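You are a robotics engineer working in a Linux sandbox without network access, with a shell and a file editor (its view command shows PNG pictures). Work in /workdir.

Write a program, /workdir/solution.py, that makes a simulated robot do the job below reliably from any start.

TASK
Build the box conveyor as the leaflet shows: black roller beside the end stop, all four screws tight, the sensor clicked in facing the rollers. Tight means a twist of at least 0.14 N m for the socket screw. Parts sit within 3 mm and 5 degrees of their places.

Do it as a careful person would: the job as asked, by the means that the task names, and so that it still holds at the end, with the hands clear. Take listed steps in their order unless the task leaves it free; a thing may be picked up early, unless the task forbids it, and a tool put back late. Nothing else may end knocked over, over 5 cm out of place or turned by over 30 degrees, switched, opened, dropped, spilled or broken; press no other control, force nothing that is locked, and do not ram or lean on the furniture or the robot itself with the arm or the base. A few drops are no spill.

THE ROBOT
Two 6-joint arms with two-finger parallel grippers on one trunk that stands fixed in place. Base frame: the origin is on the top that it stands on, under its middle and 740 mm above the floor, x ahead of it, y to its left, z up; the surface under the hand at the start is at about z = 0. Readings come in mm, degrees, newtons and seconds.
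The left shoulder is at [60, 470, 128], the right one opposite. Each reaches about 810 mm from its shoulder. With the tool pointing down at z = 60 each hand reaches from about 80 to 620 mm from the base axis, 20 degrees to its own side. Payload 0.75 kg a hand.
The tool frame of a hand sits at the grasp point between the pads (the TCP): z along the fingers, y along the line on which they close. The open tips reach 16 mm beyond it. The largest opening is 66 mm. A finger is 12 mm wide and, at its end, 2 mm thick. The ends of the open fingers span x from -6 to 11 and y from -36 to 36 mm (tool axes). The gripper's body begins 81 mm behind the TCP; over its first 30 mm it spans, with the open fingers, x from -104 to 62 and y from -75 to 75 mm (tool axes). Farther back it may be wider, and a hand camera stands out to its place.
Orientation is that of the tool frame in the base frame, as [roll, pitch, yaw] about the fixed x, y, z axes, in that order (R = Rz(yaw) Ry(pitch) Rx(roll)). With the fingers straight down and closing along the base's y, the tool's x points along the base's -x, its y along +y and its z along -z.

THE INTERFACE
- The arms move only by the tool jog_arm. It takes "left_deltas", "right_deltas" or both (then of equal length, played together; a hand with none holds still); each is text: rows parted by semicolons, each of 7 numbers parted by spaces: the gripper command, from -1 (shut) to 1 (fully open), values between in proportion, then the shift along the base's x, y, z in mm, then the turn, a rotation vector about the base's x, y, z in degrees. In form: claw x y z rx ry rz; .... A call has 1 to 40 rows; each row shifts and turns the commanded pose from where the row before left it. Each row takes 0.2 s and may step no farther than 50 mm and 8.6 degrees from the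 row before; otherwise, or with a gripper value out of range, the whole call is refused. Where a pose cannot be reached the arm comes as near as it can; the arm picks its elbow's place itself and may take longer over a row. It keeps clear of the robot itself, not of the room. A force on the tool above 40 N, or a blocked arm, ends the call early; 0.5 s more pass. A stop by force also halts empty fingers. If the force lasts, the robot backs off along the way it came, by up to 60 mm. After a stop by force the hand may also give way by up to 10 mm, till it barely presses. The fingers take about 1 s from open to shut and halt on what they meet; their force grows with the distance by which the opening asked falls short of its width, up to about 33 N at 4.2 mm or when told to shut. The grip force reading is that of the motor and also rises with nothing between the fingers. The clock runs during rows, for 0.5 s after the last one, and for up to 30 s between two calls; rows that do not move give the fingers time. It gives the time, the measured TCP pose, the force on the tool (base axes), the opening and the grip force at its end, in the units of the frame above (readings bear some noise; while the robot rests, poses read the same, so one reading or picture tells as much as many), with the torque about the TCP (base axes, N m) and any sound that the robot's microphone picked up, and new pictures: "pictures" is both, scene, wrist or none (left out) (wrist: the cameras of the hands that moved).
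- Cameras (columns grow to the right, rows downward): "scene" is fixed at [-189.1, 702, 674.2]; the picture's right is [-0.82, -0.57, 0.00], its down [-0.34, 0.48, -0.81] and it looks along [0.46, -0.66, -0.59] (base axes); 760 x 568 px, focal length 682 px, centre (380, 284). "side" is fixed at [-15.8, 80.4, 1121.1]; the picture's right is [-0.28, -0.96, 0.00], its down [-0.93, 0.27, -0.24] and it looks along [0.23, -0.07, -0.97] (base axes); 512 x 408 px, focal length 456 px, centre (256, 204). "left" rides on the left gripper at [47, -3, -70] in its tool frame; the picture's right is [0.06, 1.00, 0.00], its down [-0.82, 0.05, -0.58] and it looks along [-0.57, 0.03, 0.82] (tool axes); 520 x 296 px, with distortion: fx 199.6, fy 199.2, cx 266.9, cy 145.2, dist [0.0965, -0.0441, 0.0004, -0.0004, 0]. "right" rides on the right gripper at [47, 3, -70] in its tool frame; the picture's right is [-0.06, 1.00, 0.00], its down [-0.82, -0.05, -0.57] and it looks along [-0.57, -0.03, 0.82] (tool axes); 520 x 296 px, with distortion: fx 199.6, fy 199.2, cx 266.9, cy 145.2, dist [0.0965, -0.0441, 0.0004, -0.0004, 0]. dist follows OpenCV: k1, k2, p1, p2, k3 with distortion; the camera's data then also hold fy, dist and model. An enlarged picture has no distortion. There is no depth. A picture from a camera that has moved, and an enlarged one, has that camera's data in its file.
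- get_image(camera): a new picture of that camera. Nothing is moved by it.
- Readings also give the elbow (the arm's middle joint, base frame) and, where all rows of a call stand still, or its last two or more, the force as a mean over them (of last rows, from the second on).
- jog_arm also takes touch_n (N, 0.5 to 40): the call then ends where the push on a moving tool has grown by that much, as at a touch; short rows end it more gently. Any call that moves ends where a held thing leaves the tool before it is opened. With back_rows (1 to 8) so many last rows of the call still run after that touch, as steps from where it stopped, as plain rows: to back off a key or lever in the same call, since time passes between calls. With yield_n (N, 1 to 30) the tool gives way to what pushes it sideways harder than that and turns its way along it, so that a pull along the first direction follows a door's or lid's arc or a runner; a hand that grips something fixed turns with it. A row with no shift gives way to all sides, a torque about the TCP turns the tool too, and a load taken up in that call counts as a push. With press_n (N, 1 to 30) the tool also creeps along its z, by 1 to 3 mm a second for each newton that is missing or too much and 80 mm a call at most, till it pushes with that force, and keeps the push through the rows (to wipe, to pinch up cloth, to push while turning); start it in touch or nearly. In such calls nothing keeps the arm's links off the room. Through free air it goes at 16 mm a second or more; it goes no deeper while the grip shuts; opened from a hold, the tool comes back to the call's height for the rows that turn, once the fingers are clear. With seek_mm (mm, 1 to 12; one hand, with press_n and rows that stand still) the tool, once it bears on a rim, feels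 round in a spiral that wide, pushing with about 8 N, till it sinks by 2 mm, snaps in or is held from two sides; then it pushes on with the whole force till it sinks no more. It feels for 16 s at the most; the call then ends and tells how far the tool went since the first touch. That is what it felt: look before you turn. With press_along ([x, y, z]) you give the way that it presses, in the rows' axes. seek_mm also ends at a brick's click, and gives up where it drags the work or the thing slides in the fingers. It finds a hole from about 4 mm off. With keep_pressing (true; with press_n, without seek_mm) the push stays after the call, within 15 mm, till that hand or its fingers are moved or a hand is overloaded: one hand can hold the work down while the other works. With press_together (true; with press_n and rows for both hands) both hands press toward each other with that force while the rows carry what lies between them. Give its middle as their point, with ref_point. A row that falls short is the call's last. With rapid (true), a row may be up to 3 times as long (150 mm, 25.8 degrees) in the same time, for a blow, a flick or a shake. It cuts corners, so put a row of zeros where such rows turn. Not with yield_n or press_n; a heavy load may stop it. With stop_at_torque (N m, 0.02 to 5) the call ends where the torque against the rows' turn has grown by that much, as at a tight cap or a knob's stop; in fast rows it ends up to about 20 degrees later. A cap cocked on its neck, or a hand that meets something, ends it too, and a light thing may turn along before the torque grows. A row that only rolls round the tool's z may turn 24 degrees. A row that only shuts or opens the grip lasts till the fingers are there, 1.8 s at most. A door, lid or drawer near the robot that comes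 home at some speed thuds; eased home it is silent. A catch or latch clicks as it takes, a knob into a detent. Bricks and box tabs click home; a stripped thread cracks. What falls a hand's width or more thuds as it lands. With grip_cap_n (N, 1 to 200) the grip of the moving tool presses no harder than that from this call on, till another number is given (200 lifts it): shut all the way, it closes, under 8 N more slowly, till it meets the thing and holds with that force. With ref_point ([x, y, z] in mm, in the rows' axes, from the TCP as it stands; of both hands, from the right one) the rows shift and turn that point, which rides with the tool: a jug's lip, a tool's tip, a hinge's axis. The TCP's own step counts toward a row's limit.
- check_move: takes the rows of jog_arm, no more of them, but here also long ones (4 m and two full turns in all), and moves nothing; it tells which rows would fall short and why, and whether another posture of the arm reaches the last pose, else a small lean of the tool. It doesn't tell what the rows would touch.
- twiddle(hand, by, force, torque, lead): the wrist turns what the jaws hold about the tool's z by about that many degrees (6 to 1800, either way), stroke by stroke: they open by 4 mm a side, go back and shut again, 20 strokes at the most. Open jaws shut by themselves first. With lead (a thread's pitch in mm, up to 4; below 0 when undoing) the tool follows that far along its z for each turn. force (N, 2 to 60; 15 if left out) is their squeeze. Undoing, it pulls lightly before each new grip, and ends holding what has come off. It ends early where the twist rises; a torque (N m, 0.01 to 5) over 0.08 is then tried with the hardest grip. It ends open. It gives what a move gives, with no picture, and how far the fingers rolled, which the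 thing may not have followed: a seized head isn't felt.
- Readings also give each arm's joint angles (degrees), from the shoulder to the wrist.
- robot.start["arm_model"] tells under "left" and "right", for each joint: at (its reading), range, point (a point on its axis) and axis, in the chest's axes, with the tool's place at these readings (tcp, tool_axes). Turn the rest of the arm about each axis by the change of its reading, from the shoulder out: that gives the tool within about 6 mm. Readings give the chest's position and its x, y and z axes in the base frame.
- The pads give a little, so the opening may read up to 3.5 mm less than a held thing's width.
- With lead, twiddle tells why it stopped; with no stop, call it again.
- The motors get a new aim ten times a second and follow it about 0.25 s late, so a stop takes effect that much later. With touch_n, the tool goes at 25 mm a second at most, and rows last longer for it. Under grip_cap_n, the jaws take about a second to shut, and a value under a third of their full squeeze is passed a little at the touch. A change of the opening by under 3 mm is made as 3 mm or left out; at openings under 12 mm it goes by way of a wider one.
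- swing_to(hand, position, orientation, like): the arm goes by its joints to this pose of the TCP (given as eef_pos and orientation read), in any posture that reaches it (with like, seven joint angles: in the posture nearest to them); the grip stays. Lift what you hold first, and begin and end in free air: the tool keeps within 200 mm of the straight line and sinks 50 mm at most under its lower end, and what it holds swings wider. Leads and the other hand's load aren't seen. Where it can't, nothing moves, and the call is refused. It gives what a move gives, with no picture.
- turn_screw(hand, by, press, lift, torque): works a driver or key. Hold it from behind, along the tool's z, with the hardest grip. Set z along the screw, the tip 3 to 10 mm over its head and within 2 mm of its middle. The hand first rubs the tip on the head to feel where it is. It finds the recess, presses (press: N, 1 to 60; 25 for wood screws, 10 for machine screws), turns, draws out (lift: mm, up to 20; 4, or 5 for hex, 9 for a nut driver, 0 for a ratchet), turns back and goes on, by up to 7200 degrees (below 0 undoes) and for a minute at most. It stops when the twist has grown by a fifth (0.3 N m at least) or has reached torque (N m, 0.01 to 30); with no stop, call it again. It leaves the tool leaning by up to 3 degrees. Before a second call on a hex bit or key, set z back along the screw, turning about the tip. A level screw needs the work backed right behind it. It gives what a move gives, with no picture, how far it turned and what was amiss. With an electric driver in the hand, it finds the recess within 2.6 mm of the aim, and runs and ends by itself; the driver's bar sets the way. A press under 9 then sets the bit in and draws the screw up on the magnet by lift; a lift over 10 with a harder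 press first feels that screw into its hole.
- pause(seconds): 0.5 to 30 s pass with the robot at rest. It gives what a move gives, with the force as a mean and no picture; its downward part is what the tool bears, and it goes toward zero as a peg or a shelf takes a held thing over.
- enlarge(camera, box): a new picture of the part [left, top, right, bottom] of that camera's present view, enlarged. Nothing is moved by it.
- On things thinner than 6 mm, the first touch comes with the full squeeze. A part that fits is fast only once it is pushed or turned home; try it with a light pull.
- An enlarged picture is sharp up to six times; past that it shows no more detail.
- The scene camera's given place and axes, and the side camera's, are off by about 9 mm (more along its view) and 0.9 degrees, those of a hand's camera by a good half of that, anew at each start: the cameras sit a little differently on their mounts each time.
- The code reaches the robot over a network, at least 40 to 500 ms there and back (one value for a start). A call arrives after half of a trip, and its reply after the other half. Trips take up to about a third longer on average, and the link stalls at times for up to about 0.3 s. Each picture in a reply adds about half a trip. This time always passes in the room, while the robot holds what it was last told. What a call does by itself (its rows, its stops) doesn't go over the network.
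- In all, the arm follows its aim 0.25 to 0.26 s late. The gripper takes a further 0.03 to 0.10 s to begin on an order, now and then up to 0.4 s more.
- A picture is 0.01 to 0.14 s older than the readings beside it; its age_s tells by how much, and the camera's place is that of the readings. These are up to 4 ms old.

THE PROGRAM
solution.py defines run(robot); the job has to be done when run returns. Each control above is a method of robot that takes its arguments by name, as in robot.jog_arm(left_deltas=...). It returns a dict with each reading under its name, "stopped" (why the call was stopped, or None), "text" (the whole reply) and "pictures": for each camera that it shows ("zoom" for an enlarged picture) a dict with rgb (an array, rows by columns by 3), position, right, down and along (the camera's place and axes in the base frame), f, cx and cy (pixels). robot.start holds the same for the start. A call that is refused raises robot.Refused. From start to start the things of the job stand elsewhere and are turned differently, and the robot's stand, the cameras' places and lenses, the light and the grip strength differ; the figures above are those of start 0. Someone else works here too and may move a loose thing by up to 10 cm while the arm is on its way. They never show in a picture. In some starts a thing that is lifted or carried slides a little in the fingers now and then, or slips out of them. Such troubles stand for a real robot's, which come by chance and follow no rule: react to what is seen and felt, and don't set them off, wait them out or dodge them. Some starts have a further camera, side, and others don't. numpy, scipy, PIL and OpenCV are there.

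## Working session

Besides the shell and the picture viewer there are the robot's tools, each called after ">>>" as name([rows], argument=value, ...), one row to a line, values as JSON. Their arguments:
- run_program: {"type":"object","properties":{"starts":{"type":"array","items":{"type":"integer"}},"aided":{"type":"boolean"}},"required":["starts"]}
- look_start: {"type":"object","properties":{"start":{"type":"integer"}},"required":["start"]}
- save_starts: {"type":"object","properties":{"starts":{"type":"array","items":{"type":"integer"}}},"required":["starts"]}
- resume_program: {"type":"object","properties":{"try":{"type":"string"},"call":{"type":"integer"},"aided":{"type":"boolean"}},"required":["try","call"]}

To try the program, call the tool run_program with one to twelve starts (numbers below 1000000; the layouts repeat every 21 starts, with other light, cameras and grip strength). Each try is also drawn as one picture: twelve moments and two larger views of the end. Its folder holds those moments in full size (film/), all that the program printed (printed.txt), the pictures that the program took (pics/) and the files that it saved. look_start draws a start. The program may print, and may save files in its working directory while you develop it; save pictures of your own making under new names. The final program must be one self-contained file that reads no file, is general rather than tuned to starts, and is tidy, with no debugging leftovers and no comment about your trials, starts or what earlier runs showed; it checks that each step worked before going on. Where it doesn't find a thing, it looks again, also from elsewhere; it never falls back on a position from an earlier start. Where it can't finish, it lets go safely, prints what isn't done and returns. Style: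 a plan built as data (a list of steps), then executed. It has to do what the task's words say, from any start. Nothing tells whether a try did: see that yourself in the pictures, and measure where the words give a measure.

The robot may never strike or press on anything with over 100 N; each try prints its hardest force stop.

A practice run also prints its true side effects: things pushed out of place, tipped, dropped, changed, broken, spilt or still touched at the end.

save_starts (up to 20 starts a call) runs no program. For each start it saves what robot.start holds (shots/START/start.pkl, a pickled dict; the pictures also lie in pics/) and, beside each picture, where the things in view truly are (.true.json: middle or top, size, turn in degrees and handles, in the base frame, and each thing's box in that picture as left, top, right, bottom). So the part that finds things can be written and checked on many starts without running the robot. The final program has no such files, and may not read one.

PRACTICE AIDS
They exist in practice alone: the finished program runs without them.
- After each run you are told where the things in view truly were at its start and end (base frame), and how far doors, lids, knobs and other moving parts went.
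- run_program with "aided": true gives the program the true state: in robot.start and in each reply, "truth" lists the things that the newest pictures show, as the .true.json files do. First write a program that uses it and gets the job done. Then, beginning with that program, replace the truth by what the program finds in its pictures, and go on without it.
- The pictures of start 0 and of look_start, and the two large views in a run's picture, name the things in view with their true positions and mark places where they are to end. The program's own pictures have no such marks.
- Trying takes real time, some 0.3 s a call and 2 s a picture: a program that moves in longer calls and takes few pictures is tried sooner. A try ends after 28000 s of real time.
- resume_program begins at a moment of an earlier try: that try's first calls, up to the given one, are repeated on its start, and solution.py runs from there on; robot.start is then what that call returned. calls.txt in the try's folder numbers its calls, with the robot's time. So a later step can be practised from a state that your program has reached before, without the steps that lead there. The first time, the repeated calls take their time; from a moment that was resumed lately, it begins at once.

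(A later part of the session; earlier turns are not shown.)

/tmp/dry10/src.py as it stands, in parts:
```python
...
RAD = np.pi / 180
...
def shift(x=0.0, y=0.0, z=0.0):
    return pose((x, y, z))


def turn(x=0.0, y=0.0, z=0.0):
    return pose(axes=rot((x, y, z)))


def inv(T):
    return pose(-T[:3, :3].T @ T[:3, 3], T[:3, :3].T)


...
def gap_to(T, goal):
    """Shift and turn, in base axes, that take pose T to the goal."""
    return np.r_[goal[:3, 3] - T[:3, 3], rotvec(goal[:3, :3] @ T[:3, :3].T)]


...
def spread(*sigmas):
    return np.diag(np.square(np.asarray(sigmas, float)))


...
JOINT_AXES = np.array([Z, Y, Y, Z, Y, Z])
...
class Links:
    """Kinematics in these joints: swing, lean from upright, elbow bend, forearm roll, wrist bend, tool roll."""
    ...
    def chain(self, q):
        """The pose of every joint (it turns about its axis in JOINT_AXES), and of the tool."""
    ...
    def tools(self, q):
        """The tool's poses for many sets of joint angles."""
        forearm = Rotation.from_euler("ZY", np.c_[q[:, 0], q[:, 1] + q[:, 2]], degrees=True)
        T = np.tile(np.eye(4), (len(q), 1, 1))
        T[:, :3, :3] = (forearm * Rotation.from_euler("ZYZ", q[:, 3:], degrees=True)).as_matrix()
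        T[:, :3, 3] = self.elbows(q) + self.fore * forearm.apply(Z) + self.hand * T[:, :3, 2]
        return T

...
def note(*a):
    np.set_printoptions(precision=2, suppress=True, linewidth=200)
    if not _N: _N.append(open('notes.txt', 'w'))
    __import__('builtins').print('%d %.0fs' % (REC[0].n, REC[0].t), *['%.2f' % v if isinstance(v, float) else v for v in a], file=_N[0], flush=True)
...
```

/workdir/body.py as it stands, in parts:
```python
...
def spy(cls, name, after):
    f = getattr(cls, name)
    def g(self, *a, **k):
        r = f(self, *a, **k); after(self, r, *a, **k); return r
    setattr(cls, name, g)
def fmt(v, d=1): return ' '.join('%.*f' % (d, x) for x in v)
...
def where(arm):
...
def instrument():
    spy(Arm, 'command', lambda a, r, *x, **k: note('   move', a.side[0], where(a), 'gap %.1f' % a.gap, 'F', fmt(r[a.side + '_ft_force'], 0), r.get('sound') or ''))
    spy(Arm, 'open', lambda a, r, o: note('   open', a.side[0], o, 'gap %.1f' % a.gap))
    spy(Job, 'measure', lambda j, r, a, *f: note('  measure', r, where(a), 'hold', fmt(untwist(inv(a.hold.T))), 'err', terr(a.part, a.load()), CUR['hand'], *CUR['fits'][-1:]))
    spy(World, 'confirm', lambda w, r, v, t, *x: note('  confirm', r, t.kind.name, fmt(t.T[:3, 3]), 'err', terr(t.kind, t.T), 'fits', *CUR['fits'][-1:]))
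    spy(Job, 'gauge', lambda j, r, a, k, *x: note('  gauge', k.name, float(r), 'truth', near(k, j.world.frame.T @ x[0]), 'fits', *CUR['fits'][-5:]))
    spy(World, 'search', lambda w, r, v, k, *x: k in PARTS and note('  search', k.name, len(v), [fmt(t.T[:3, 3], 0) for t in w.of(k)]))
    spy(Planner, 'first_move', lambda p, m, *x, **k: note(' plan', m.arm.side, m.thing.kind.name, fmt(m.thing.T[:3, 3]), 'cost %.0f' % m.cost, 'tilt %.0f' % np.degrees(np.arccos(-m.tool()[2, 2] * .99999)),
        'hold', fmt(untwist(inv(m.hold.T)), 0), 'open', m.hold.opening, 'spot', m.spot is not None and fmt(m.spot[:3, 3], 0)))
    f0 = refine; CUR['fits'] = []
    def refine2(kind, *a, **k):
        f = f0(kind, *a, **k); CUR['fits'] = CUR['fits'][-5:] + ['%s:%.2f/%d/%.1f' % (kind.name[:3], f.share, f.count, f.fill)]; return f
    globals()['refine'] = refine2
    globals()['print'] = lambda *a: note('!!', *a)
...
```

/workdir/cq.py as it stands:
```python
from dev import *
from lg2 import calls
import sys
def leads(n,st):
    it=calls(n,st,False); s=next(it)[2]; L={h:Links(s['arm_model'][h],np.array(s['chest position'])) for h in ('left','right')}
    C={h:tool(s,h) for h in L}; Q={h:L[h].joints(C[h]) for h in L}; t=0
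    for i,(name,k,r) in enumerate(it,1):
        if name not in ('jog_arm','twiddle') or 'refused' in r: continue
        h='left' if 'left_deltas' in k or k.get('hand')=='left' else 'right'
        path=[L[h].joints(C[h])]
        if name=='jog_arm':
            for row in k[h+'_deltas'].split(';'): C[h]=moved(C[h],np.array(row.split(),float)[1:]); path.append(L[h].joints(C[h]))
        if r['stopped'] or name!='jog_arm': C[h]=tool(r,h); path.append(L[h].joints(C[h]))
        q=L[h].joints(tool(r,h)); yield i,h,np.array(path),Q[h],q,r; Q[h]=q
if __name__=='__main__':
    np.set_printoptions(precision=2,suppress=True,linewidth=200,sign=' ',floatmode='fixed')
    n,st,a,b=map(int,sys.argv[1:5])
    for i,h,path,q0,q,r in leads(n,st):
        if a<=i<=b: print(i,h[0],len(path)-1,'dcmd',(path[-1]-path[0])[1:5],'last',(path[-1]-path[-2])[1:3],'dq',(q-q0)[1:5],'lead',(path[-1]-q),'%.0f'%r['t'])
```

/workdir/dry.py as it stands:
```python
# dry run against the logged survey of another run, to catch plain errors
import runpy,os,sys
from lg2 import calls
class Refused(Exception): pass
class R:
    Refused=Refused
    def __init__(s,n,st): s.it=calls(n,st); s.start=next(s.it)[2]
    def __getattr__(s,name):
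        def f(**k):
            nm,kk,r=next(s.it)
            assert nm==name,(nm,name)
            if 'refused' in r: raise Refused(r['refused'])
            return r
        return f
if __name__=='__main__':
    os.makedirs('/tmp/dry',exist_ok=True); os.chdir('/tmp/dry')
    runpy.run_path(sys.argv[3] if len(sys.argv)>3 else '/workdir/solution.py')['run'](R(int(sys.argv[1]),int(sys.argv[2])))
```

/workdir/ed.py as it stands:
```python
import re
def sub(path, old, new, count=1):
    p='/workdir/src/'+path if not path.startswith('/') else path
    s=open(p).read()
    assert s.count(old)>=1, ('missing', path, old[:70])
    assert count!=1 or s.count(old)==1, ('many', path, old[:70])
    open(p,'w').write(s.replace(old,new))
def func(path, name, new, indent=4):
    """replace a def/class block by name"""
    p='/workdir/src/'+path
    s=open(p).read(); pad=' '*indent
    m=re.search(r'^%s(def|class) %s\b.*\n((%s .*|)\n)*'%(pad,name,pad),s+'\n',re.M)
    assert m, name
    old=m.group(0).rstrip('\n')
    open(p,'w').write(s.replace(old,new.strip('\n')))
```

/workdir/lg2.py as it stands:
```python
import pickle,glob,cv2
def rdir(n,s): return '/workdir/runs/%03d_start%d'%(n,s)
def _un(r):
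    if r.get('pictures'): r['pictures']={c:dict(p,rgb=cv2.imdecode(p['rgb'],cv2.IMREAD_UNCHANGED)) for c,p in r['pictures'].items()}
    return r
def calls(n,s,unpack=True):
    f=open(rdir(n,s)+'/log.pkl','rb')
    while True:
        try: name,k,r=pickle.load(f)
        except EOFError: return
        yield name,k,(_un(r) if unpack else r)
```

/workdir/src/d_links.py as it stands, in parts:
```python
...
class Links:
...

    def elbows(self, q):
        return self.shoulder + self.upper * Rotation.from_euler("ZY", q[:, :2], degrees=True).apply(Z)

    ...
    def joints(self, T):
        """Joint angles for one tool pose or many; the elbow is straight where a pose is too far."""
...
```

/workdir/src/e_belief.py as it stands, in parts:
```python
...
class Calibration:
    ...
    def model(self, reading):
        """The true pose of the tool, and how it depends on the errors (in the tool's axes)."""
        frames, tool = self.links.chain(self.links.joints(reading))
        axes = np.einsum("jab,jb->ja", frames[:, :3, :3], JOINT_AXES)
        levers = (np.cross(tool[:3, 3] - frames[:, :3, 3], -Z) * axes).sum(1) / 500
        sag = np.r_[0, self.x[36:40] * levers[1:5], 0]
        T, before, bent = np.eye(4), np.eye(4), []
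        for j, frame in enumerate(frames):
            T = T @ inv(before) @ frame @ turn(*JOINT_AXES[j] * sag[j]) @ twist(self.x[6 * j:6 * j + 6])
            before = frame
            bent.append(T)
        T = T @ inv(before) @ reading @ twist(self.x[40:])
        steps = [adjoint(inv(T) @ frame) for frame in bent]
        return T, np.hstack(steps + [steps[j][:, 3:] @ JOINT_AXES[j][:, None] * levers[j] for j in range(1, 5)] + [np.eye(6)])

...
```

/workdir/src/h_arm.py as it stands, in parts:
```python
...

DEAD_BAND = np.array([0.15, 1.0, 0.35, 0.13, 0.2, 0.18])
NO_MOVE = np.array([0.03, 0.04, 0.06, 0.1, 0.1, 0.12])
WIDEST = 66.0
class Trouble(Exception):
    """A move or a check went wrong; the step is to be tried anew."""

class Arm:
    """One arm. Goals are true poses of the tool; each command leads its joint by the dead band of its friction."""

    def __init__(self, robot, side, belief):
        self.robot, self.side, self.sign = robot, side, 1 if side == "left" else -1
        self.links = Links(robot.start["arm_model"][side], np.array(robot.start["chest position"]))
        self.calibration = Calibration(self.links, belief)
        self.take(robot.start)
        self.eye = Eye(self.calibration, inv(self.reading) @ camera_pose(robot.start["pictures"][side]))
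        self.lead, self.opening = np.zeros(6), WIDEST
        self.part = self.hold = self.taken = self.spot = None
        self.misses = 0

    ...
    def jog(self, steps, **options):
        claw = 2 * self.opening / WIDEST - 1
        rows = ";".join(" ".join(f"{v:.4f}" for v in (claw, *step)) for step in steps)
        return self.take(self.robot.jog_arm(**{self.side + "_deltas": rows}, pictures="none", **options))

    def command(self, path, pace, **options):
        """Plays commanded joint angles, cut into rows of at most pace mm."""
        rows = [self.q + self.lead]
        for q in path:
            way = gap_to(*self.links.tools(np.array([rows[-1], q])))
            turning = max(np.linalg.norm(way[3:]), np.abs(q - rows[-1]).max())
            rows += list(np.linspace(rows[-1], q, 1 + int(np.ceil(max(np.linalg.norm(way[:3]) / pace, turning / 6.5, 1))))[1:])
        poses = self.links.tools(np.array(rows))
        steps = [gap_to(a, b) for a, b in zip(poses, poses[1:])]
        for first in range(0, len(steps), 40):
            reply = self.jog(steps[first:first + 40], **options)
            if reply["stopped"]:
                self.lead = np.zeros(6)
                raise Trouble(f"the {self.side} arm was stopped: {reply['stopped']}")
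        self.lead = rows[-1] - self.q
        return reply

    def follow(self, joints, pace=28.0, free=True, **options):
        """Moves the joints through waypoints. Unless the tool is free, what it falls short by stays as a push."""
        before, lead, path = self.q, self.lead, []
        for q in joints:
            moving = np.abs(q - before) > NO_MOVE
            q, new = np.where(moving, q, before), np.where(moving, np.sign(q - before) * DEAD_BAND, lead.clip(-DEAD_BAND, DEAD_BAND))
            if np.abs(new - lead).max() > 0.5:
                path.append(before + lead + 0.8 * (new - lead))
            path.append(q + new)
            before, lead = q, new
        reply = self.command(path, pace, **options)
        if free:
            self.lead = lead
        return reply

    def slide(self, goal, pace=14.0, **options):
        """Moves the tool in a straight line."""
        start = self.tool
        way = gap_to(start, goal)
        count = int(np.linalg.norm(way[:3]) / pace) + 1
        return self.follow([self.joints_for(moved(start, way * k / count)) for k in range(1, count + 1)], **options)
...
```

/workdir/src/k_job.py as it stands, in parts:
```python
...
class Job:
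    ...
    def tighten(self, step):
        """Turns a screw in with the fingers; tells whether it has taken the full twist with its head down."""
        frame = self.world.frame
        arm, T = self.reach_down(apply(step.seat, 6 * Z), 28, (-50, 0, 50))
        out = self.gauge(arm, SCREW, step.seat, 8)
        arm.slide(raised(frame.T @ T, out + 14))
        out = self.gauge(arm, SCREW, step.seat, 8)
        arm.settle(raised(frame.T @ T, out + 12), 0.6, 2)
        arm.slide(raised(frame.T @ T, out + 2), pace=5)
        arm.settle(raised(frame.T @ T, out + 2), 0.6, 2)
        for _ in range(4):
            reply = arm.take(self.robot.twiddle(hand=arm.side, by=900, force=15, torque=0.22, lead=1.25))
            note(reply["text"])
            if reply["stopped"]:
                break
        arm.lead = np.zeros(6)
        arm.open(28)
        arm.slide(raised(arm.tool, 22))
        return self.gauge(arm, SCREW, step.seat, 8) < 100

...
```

View /workdir/v/a.png

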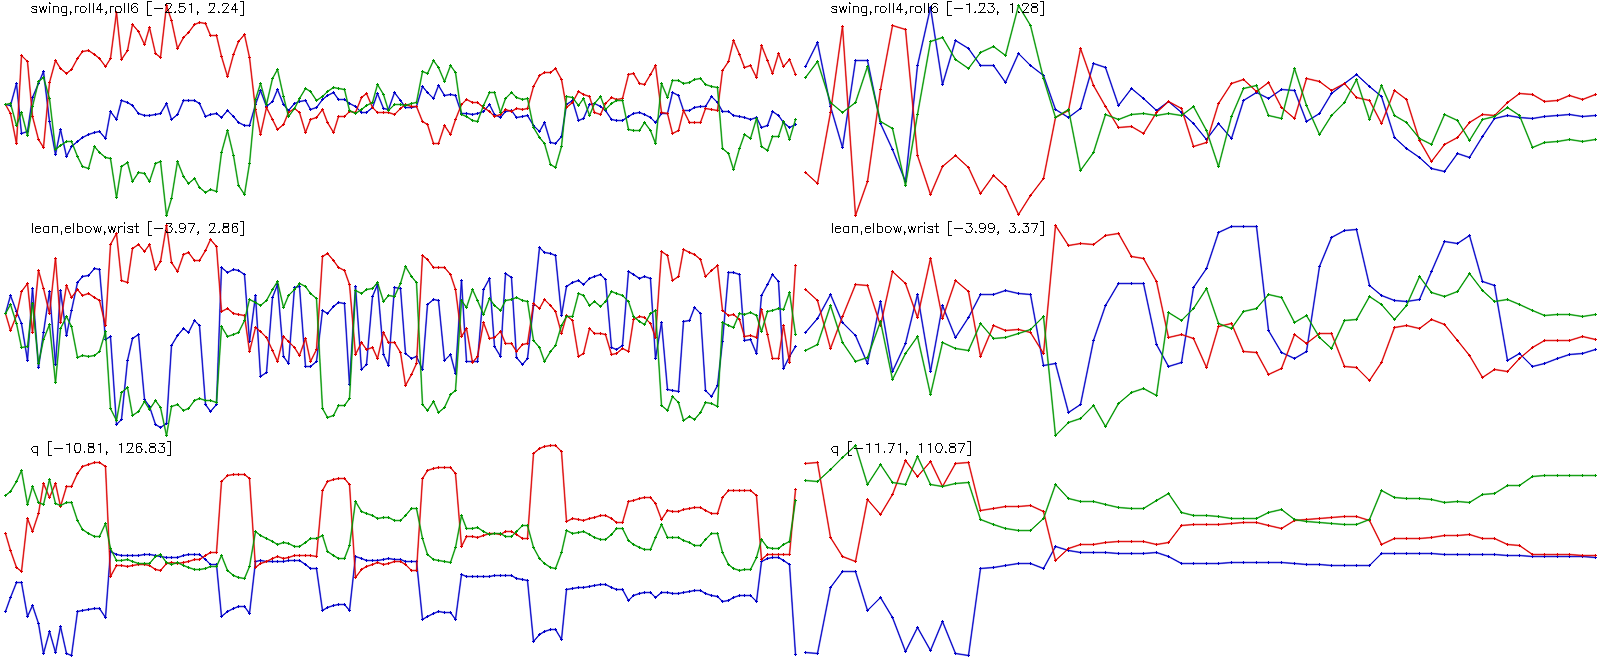

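```bash
cd /workdir && cat > t.py <<'E'
from cq import *
np.set_printoptions(precision=1,suppress=True,linewidth=200,sign=' ',floatmode='fixed')
n,st,hand=16,12,'left'
s=next(calls(n,st,False))[2]; L=Links(s['arm_model'][hand],np.array(s['chest position']))
for i,h,path,q0,q,r in leads(n,st):
    if h==hand and len(path)>12 and i<260:
        C,M=L.tools(np.array([path[-1],q])); J=np.array(r[h+'_joint angles'])
        print(i,'q',q,'cmd-meas',gap_to(M,C),'J-q',np.abs(J[[0,1,3,4,5,6]])-np.abs(q))
E
python3 t.py
```

```text
6 q [ -51.8   36.6   46.6   10.3  102.9 -119.4] cmd-meas [ 1.4 -0.5 -0.6 -0.9  0.4  0.8] J-q [ -0.0 -11.2  11.1  -0.1   0.1  -0.0]
8 q [-51.1  36.6  43.8   4.0 110.3  29.2] cmd-meas [-0.1 -2.1 -1.0  0.1 -1.4 -0.4] J-q [  0.0 -11.2  11.2   0.1   0.0   0.1]
12 q [-56.6  21.7  70.5 -15.5  99.9 -57.6] cmd-meas [ 1.4 -2.0 -1.8  0.3  0.5  0.1] J-q [ -0.1 -11.2  11.2   0.0  -0.1  -0.0]
14 q [ -67.3   10.1   82.0    1.3   89.0 -147.1] cmd-meas [-0.9  2.0  3.6 -2.2 -0.1 -0.1] J-q [-0.1 -8.9 11.3  0.0 -0.1 -0.1]
16 q [-15.6  -9.7 101.9  -0.7  87.6 -95.2] cmd-meas [-0.9  0.1 -1.4 -1.1 -0.4  0.2] J-q [-0.1 11.2 11.2  0.0 -0.0 -0.1]
18 q [-12.4   4.4  92.3  -5.1 104.2 -13.3] cmd-meas [ 2.1 -0.7 -3.6  0.5  0.2 -0.6] J-q [ 0.0  2.4 11.2  0.0  0.0 -0.0]
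20 q [-15.1  -9.3 101.5  -1.2  88.3  65.4] cmd-meas [-1.7 -1.1 -2.0  0.4 -2.3 -0.1] J-q [-0.0 11.1 11.1 -0.1  0.0  0.1]
22 q [-12.3   7.9  86.3   0.8  86.9 -12.6] cmd-meas [ 3.8 -1.5 -2.7  0.8 -0.3  0.3] J-q [-0.0 -4.6 11.2 -0.1  0.0 -0.1]
59 q [-71.5  56.9  40.7  18.3  59.1 102.8] cmd-meas [-0.2 -2.5 -1.1 -1.6 -0.9 -0.2] J-q [ -0.0 -11.2  11.2  -0.0  -0.1   0.0]
71 q [-71.4  55.1  48.3  20.4  49.2  98.7] cmd-meas [-0.8 -4.0 23.4 -3.6 -1.5 -0.3] J-q [ -0.0 -11.2  11.1  -0.1   0.1   0.1]
72 q [-71.4  55.3  48.0  20.3  49.4  98.9] cmd-meas [-0.0 -3.9 25.0 -3.8 -1.9 -0.3] J-q [ -0.0 -11.2  11.2   0.1   0.1  -0.0]
96 q [-18.9  14.2 102.7   8.5  54.7 -25.4] cmd-meas [ 0.7  0.7 -9.4  1.0  0.7  0.2] J-q [  0.0 -11.1  11.1  -0.1   0.0  -0.1]
106 q [-71.1  50.7  46.4  10.3  70.1 -70.4] cmd-meas [-0.4 -0.5 -3.5  0.4  0.2 -0.1] J-q [ -0.1 -11.2  11.3  -0.0  -0.1  -0.1]
117 q [-71.4  50.8  52.6  11.2  62.9 -71.9] cmd-meas [-0.1 -4.4 18.4 -2.0 -0.2 -0.0] J-q [ -0.0 -11.2  11.2  -0.1  -0.1  -0.1]
118 q [-71.3  51.0  52.8  10.9  62.5 -71.5] cmd-meas [-0.5 -4.3 21.5 -2.0 -0.4  0.3] J-q [  0.0 -11.2  11.2  -0.1  -0.1  -0.1]
129 q [-47.7  18.4  97.3   1.0  67.2 136.6] cmd-meas [ 0.1  0.0 -9.4 -1.0 -0.7 -0.1] J-q [ -0.1 -11.2  11.2   0.0  -0.0   0.1]
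139 q [-65.9  53.9  40.0  -0.1  89.5 -61.2] cmd-meas [-0.3 -2.2 -1.1  0.2  0.3  0.2] J-q [  0.0 -11.1  11.0   0.0   0.1  -0.0]
150 q [-66.1  51.8  48.7   0.8  79.4 -61.7] cmd-meas [-0.3 -3.2 16.0 -1.6 -0.5 -0.3] J-q [ -0.0 -11.2  11.1  -0.1   0.1  -0.2]
151 q [-66.1  52.1  49.0   0.8  79.2 -61.7] cmd-meas [-0.1 -4.3 20.8 -2.0 -0.7  0.0] J-q [  0.0 -11.2  11.3  -0.1  -0.0  -0.0]
162 q [-42.2  12.3 105.0   0.9  65.2 142.2] cmd-meas [ 1.1  0.4  1.6 -2.2 -1.9 -0.2] J-q [ -0.0 -11.2  11.3  -0.0  -0.1   0.0]
173 q [-63.2  42.2  60.0  -0.6  80.6 -58.0] cmd-meas [-1.1 -2.1 -5.3  0.6  0.3  0.0] J-q [ -0.0 -11.2  11.1   0.0   0.0  -0.1]
185 q [-64.3  41.0  68.6   2.1  68.7 -60.8] cmd-meas [-0.7 -5.4 13.4 -1.6 -0.5 -0.4] J-q [ -0.1 -11.1  11.1  -0.1   0.1  -0.2]
186 q [-64.2  41.4  68.4   2.0  68.9 -60.8] cmd-meas [-1.1 -5.4 15.1 -1.8 -0.6 -0.0] J-q [ -0.0 -11.2  11.1  -0.1   0.1  -0.1]
197 q [-39.6  -2.2 121.1  -0.9  59.4 -34.7] cmd-meas [ 0.1 -1.4 -2.5  0.1 -0.4 -0.1] J-q [ 0.0 11.2 11.2  0.0 -0.1 -0.0]
207 q [-61.1  32.3  76.8   0.5  71.1 -56.8] cmd-meas [-0.3 -0.3 -6.3  0.5  0.4 -0.2] J-q [ -0.1 -11.2  11.1  -0.1   0.0  -0.1]
229 q [-20.7  24.7  90.1  -0.7  64.6 -21.5] cmd-meas [ 4.4 -1.6 -3.6  0.7  0.2  0.0] J-q [  0.0 -11.1  11.2   0.0   0.0  -0.1]
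239 q [-51.2  30.3  77.8  -0.7  74.4 133.6] cmd-meas [-1.5 -1.5 -7.7 -1.1 -0.7 -0.6] J-q [  0.0 -11.2  11.2  -0.1  -0.0   0.1]
```

```bash
cd /workdir && cat > lm.py <<'E'
from cq import *
np.set_printoptions(precision=2,suppress=True,linewidth=220,sign=' ',floatmode='fixed')
def data(n,st,hand):
    s=next(calls(n,st,False))[2]; L=Links(s['arm_model'][hand],np.array(s['chest position'])); seg=0; D=[]
    for i,h,path,q0,q,r in leads(n,st):
        if h!=hand: continue
        if r['stopped']: seg+=1; continue
        d=np.diff(path,axis=0); s=np.zeros(6)
        for j in range(6):
            k=len(d)-1
            while k>0 and abs(d[k,j])<0.02: k-=1
            sg=np.sign(d[k,j]); run=0
            while k>=0 and d[k,j]*sg>-0.02: run+=abs(d[k,j]); k-=1
            s[j]=sg*((q-q0)[j]*sg>0.3 if k<0 else run>(4 if j==1 else 2))
        fr,T=L.chain(q); ax=np.einsum("jab,jb->ja",fr[:,:3,:3],JOINT_AXES)
        J=np.vstack([np.cross(ax,T[:3,3]-fr[:,:3,3]).T*RAD,ax.T]); Ji=np.linalg.inv(J)@block_diag(np.eye(3),T[:3,:3])
        lev=(np.cross(T[:3,3]-fr[:,:3,3],-Z)*ax).sum(1)/500
        if T[2,3]>(52 if r[h+'_finger_gap']<30 else 0) and not (r[h+'_finger_gap']<30 and len(d)>12 and np.abs(q-q0).max()<3): D.append((i,seg,q,s,path[-1]-q,Ji,lev,r[h+'_finger_gap']<30,d[-1]))
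    return D
def fit(D,names):
    segs=max(d[1] for d in D)+1; A=[];b=[];who=[]
    for i,seg,q,s,lead,Ji,lev,held,v in D:
        e=np.sin((q[1]-11.2)*RAD)
        for j in np.flatnonzero(s):
            f=dict(); f['d%d'%j]=s[j]; f['g%d'%j]=lev[j]; f['dg%d'%j]=s[j]*abs(lev[j]); f['e%d'%j]=e; f['de%d'%j]=s[j]*e; f['h']=held*lev[j]*(1,1,1,1,1,1)[j]; f['h%d'%j]=held*lev[j]; f['v%d'%j]=v[j]; f['c%d'%j]=1
            o=np.zeros((segs,6)); o[seg]=-Ji[j]
            A.append(np.r_[[f.get(k,0) for k in names],o.ravel()]); b.append(lead[j]); who.append((j,i))
    A=np.array(A);b=np.array(b);who=np.array(who); w=np.ones(len(b))
    for _ in range(6):
        c=np.linalg.lstsq(np.vstack([A*w[:,None],.02*np.eye(A.shape[1])]),np.r_[b*w,np.zeros(A.shape[1])],rcond=None)[0]; res=b-A@c; w=1/np.sqrt(1+(res/.25)**2)
    return c,res,who
if __name__=='__main__':
  names=sys.argv[1].split(); print(names)
  for st in (10,5,12):
    for h in ('left','right'):
        D=data(16,st,h); c,res,who=fit(D,names)
        print(st,h[0],c[:len(names)],'off',c[len(names):][:6],'rms',np.array([res[who[:,0]==j].std() for j in range(6)]))
E
python3 lm.py "d0 d1 d2 d3 d4 d5 g1 g2 g4 dg1 h1 h2"; python3 lm.py "d0 d1 d2 d3 d4 d5 g1 g2 dg1 v0 v1 v2 v3 v4 v5"
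```

```text
['d0', 'd1', 'd2', 'd3', 'd4', 'd5', 'g1', 'g2', 'g4', 'dg1', 'h1', 'h2']
10 l [ 0.14  0.44  0.38  0.16  0.29  0.20 -1.62 -0.44 -1.35  0.85 -0.09 -0.02] off [-1.25  1.03  6.60  0.22 -1.07 -0.08] rms [ 0.16  0.17  0.28  0.17  0.25  0.24]
10 r [ 0.19 -0.89  0.59  0.08  0.32  0.14 -1.41 -1.03 -1.72  2.25 -0.32  0.53] off [ 0.10  0.43  9.34 -1.22 -0.28 -0.08] rms [ 0.26  0.48  0.36  0.26  0.23  0.27]
5 l [ 0.19  0.31  0.50  0.17  0.27  0.24 -1.39 -0.62 -0.47  0.88 -0.12 -0.07] off [-0.62  1.12  8.72  0.88 -0.75  0.12] rms [ 0.11  0.19  0.30  0.21  0.29  0.24]
5 r [ 0.16  0.32  0.63  0.16  0.36  0.14 -1.31 -0.72  0.38  0.77 -0.21 -0.04] off [ 0.22 -0.47  8.52 -0.94 -0.67  0.02] rms [ 0.14  0.16  0.23  0.24  0.26  0.20]
12 l [ 0.15  0.37  0.48  0.15  0.26  0.16 -1.49 -0.50 -1.45  0.88 -0.16 -0.02] off [ 0.03  0.71  8.00  0.96 -0.68 -0.00] rms [ 0.11  0.15  0.25  0.20  0.25  0.24]
12 r [ 0.20 -0.06  0.50  0.16  0.24  0.22 -1.34 -0.80  0.71  1.50 -0.16 -0.08] off [ 0.17 -0.99 10.13 -1.10 -0.79 -0.01] rms [ 0.13  0.14  0.23  0.12  0.20  0.16]
['d0', 'd1', 'd2', 'd3', 'd4', 'd5', 'g1', 'g2', 'dg1', 'v0', 'v1', 'v2', 'v3', 'v4', 'v5']
10 l [ 0.10  0.44  0.30  0.12  0.22  0.12 -1.62 -0.50  0.79  0.13  0.05  0.08  0.11  0.04  0.18] off [-1.09  0.85  6.36  0.27 -1.08 -0.09] rms [ 0.15  0.17  0.27  0.16  0.25  0.22]
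10 r [ 0.22 -1.09  0.50  0.06  0.37  0.13 -1.46 -0.85  2.61 -0.48 -0.27  0.09  0.19 -0.03  0.06] off [ 0.02  0.60  9.14 -1.23 -0.29 -0.11] rms [ 0.26  0.48  0.32  0.26  0.24  0.27]
5 l [ 0.18  0.31  0.50  0.15  0.22  0.23 -1.48 -0.62  0.84  0.08  0.04  0.00  0.05  0.02  0.04] off [-0.68  1.16  8.73  0.88 -0.75  0.12] rms [ 0.11  0.20  0.30  0.21  0.29  0.24]
5 r [ 0.16  0.29  0.58  0.09  0.26  0.11 -1.47 -0.62  0.82  0.13  0.13  0.03  0.31  0.05  0.26] off [-0.12 -0.67  8.71 -0.93 -0.69  0.02] rms [ 0.14  0.16  0.23  0.19  0.24  0.18]
12 l [ 0.13  0.33  0.46  0.10  0.19  0.14 -1.55 -0.57  0.81  0.13  0.15  0.03  0.14  0.04  0.03] off [ 0.06  0.56  7.91  0.97 -0.70  0.00] rms [ 0.11  0.16  0.25  0.18  0.26  0.24]
12 r [ 0.22 -0.03  0.49  0.14  0.20  0.22 -1.39 -0.83  1.39 -0.37  0.08  0.01  0.16  0.04 -0.00] off [ 0.21 -1.05 10.24 -1.10 -0.79 -0.00] rms [ 0.12  0.14  0.23  0.12  0.20  0.16]
```

```bash
cd /workdir && python3 lm.py "d0 d1 d2 d3 d4 d5 g1 g2 g4 dg1 dg2 dg4 e1" | cut -c1-200; cat > t.py <<'E'
from ed import *
sub('d_links.py','''    def elbows(self, q):''','''    def levers(self, frames, tool):
        """The axes of the joints, and the lever of a weight at the tool about each of them, in half metres."""
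        axes = np.einsum("jab,jb->ja", frames[:, :3, :3], JOINT_AXES)
        return axes, (np.cross(tool[:3, 3] - frames[:, :3, 3], -Z) * axes).sum(1) / 500

    def elbows(self, q):''')
sub('e_belief.py','''        axes = np.einsum("jab,jb->ja", frames[:, :3, :3], JOINT_AXES)
        levers = (np.cross(tool[:3, 3] - frames[:, :3, 3], -Z) * axes).sum(1) / 500
''','''        levers = self.links.levers(frames, tool)[1]
''')
sub('h_arm.py','''DEAD_BAND = np.array([0.15, 1.0, 0.35, 0.13, 0.2, 0.18])
''','')
sub('h_arm.py','''class Arm:
    """One arm. Goals are true poses of the tool; each command leads its joint by the dead band of its friction."""
''','''class Drive:
    """Keeps track of the commanded pose, and learns by how much a command must lead each joint against friction and sag."""

    FRICTION, UNDER_LOAD, SAG = (0.16, 0.35, 0.3, 0.15, 0.27, 0.2), (0, 0.87, 0.3, 0, 0, 0), (0, -1.45, -0.6, 0, -0.8, 0)
    NEARBY = 0.17

    def __init__(self, links, q):
        self.links, self.x = links, np.r_[self.FRICTION, self.UNDER_LOAD, self.SAG, np.zeros(6)]
        self.cover = spread(*np.repeat((0.06, 0.08, 0.2, self.NEARBY, 0), 6))
        self.restart(q)

    def restart(self, q):
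        """The robot has set the commanded pose by itself, somewhere near these joint angles."""
        self.aim = self.links.chain(q + self.lead(q, np.zeros(6)))[1]
        self.cover[24:] = self.cover[:, 24:] = 0
        self.cover[24:, 24:] = spread(4, 4, 8, 0.8, 0.8, 0.4)

    def terms(self, q, signs):
        levers = self.links.levers(*self.links.chain(q))[1]
        return np.hstack([np.diag(signs), np.diag(signs * np.abs(levers)), np.diag(levers), np.eye(6)])

    def lead(self, q, signs):
        return self.terms(q, signs) @ self.x

    def travel(self, degrees):
        keep = np.r_[np.ones(18), np.full(6, 0.93 * np.exp(-degrees / 40)), np.ones(6)]
        self.x *= keep[:24]
        self.cover = self.cover * np.outer(keep, keep) + np.diag(1 - keep ** 2) * self.NEARBY ** 2

    def learn(self, q, signs):
        """Takes in where the joints have come to rest after moving freely in these directions."""
        frames, tool = self.links.chain(q)
        axes = self.links.levers(frames, tool)[0]
        J = np.vstack([np.cross(axes, tool[:3, 3] - frames[:, :3, 3]).T * RAD, tool[:3, :3].T @ axes.T])
        H = np.c_[self.terms(q, signs), -np.linalg.pinv(J, 1e-3)][signs != 0]
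        miss = (self.links.joints(self.aim) - q - self.lead(q, signs))[signs != 0]
        gain = self.cover @ H.T @ np.linalg.inv(H @ self.cover @ H.T + np.diag(0.08 ** 2 + (miss / 4) ** 2))
        step, self.cover = gain @ miss, self.cover - gain @ H @ self.cover
        self.x, self.aim = self.x + step[:24], shift(*step[24:27]) @ self.aim @ turn(*step[27:])


class Arm:
    """One arm. Goals are true poses of the tool."""
''')
sub('h_arm.py','self.lead, self.opening = np.zeros(6), WIDEST','self.drive, self.opening = Drive(self.links, self.q), WIDEST')
func('h_arm.py','command','''
    def command(self, path, pace, **options):
        """Plays commanded joint angles, cut into rows of at most pace mm."""
        rows = [self.links.joints(self.drive.aim)]
        for q in path:
            way = gap_to(*self.links.tools(np.array([rows[-1], q])))
            turning = max(np.linalg.norm(way[3:]), np.abs(q - rows[-1]).max())
            rows += list(np.linspace(rows[-1], q, 1 + int(np.ceil(max(np.linalg.norm(way[:3]) / pace, turning / 6.5, 1))))[1:])
        poses = [self.drive.aim] + list(self.links.tools(np.array(rows[1:])))
        for first in range(0, len(poses) - 1, 40):
            reply = self.jog([gap_to(a, b) for a, b in zip(poses[first:], poses[first + 1:first + 41])], **options)
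            self.drive.aim = poses[:first + 41][-1]
            if reply["stopped"]:
                self.drive.restart(self.q)
                raise Trouble(f"the {self.side} arm was stopped: {reply['stopped']}")
        return reply
''')
func('h_arm.py','follow','''
    def follow(self, joints, pace=28.0, free=True, **options):
        """Moves the joints through waypoints; a tool that is not free pushes by what it falls short."""
        drive, before, path = self.drive, self.q, []
        drive.travel(np.abs(joints[-1] - before).max())
        lead = self.links.joints(drive.aim) - before
        for q in joints:
            signs = np.sign(q - before) * (np.abs(q - before) > NO_MOVE)
            q = np.where(signs != 0, q, before)
            low, high = drive.lead(q, -np.ones(6)), drive.lead(q, np.ones(6))
            new = np.where(signs > 0, high, np.where(signs < 0, low, np.clip(lead, low, high)))
            if np.abs(new - lead).max() > 0.5:
                path.append(before + lead + 0.8 * (new - lead))
            path.append(q + new)
            before, lead = q, new
        reply = self.command(path, pace, **options)
        if free and signs.any():
            drive.learn(self.q, signs)
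        return reply
''')
sub('k_job.py','arm.lead = np.zeros(6)','arm.drive.restart(arm.q)',2)
sub('/workdir/body.py',"""    spy(Arm, 'command', lambda a, r, *x, **k: note('   move', a.side[0], where(a), 'gap %.1f' % a.gap, 'F', fmt(r[a.side + '_ft_force'], 0), r.get('sound') or ''))""",
"""    spy(Arm, 'follow', lambda a, r, J, *x, **k: note('   move', a.side[0], where(a), 'miss', fmt(a.reading[:3, 3] - a.links.chain(J[-1])[1][:3, 3]), 'F', fmt(r[a.side + '_ft_force'], 0), r.get('sound') or ''))""")
E
python3 t.py; ./mk.sh; python3 dry.py 16 12 2>&1 | tail -3; tail -4 /tmp/dry/notes.txt | cut -c1-200
```

```text
['d0', 'd1', 'd2', 'd3', 'd4', 'd5', 'g1', 'g2', 'g4', 'dg1', 'dg2', 'dg4', 'e1']
10 l [ 0.14  0.48  0.09  0.16  0.28  0.20 -1.61 -0.46 -1.33  0.79  0.54  0.08 -0.12] off [-1.22  1.01  6.54  0.21 -1.06 -0.08] rms [ 0.16  0.17  0.28  0.17  0.25  0.24]
10 r [ 0.16  0.98  1.94  0.08  0.38  0.15 -0.67 -1.04 -2.88  0.27 -2.43 -2.46 -1.94] off [ 0.77  0.42  9.22 -1.21 -0.30 -0.02] rms [ 0.26  0.31  0.34  0.26  0.23  0.28]
5 l [ 0.19  0.38  0.39  0.17  0.23  0.24 -1.37 -0.68 -0.87  0.80  0.21  0.99 -0.20] off [-0.45  1.14  8.70  0.88 -0.75  0.10] rms [ 0.11  0.19  0.31  0.21  0.29  0.24]
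5 r [ 0.16  0.31  0.03  0.16  0.33  0.14 -1.29 -0.81  1.33  0.86  1.04  1.46 -0.28] off [ 0.28 -0.46  8.56 -0.94 -0.67  0.03] rms [ 0.14  0.16  0.23  0.24  0.26  0.20]
12 l [ 0.15  0.45  0.38  0.15  0.25  0.16 -1.45 -0.53 -1.51  0.78  0.19  0.28 -0.27] off [ 0.12  0.68  7.98  0.96 -0.68 -0.01] rms [ 0.11  0.16  0.26  0.20  0.25  0.24]
12 r [ 0.20  0.16  0.02  0.16  0.25  0.21 -1.26 -0.87  0.85  1.21  0.92 -0.14 -0.29] off [ 0.27 -0.87  9.97 -1.11 -0.77 -0.01] rms [ 0.13  0.13  0.22  0.12  0.19  0.15]
95 0 99 EXC
    assert nm==name,(nm,name)
           ^^^^^^^^
AssertionError: ('enlarge', 'jog_arm')
```

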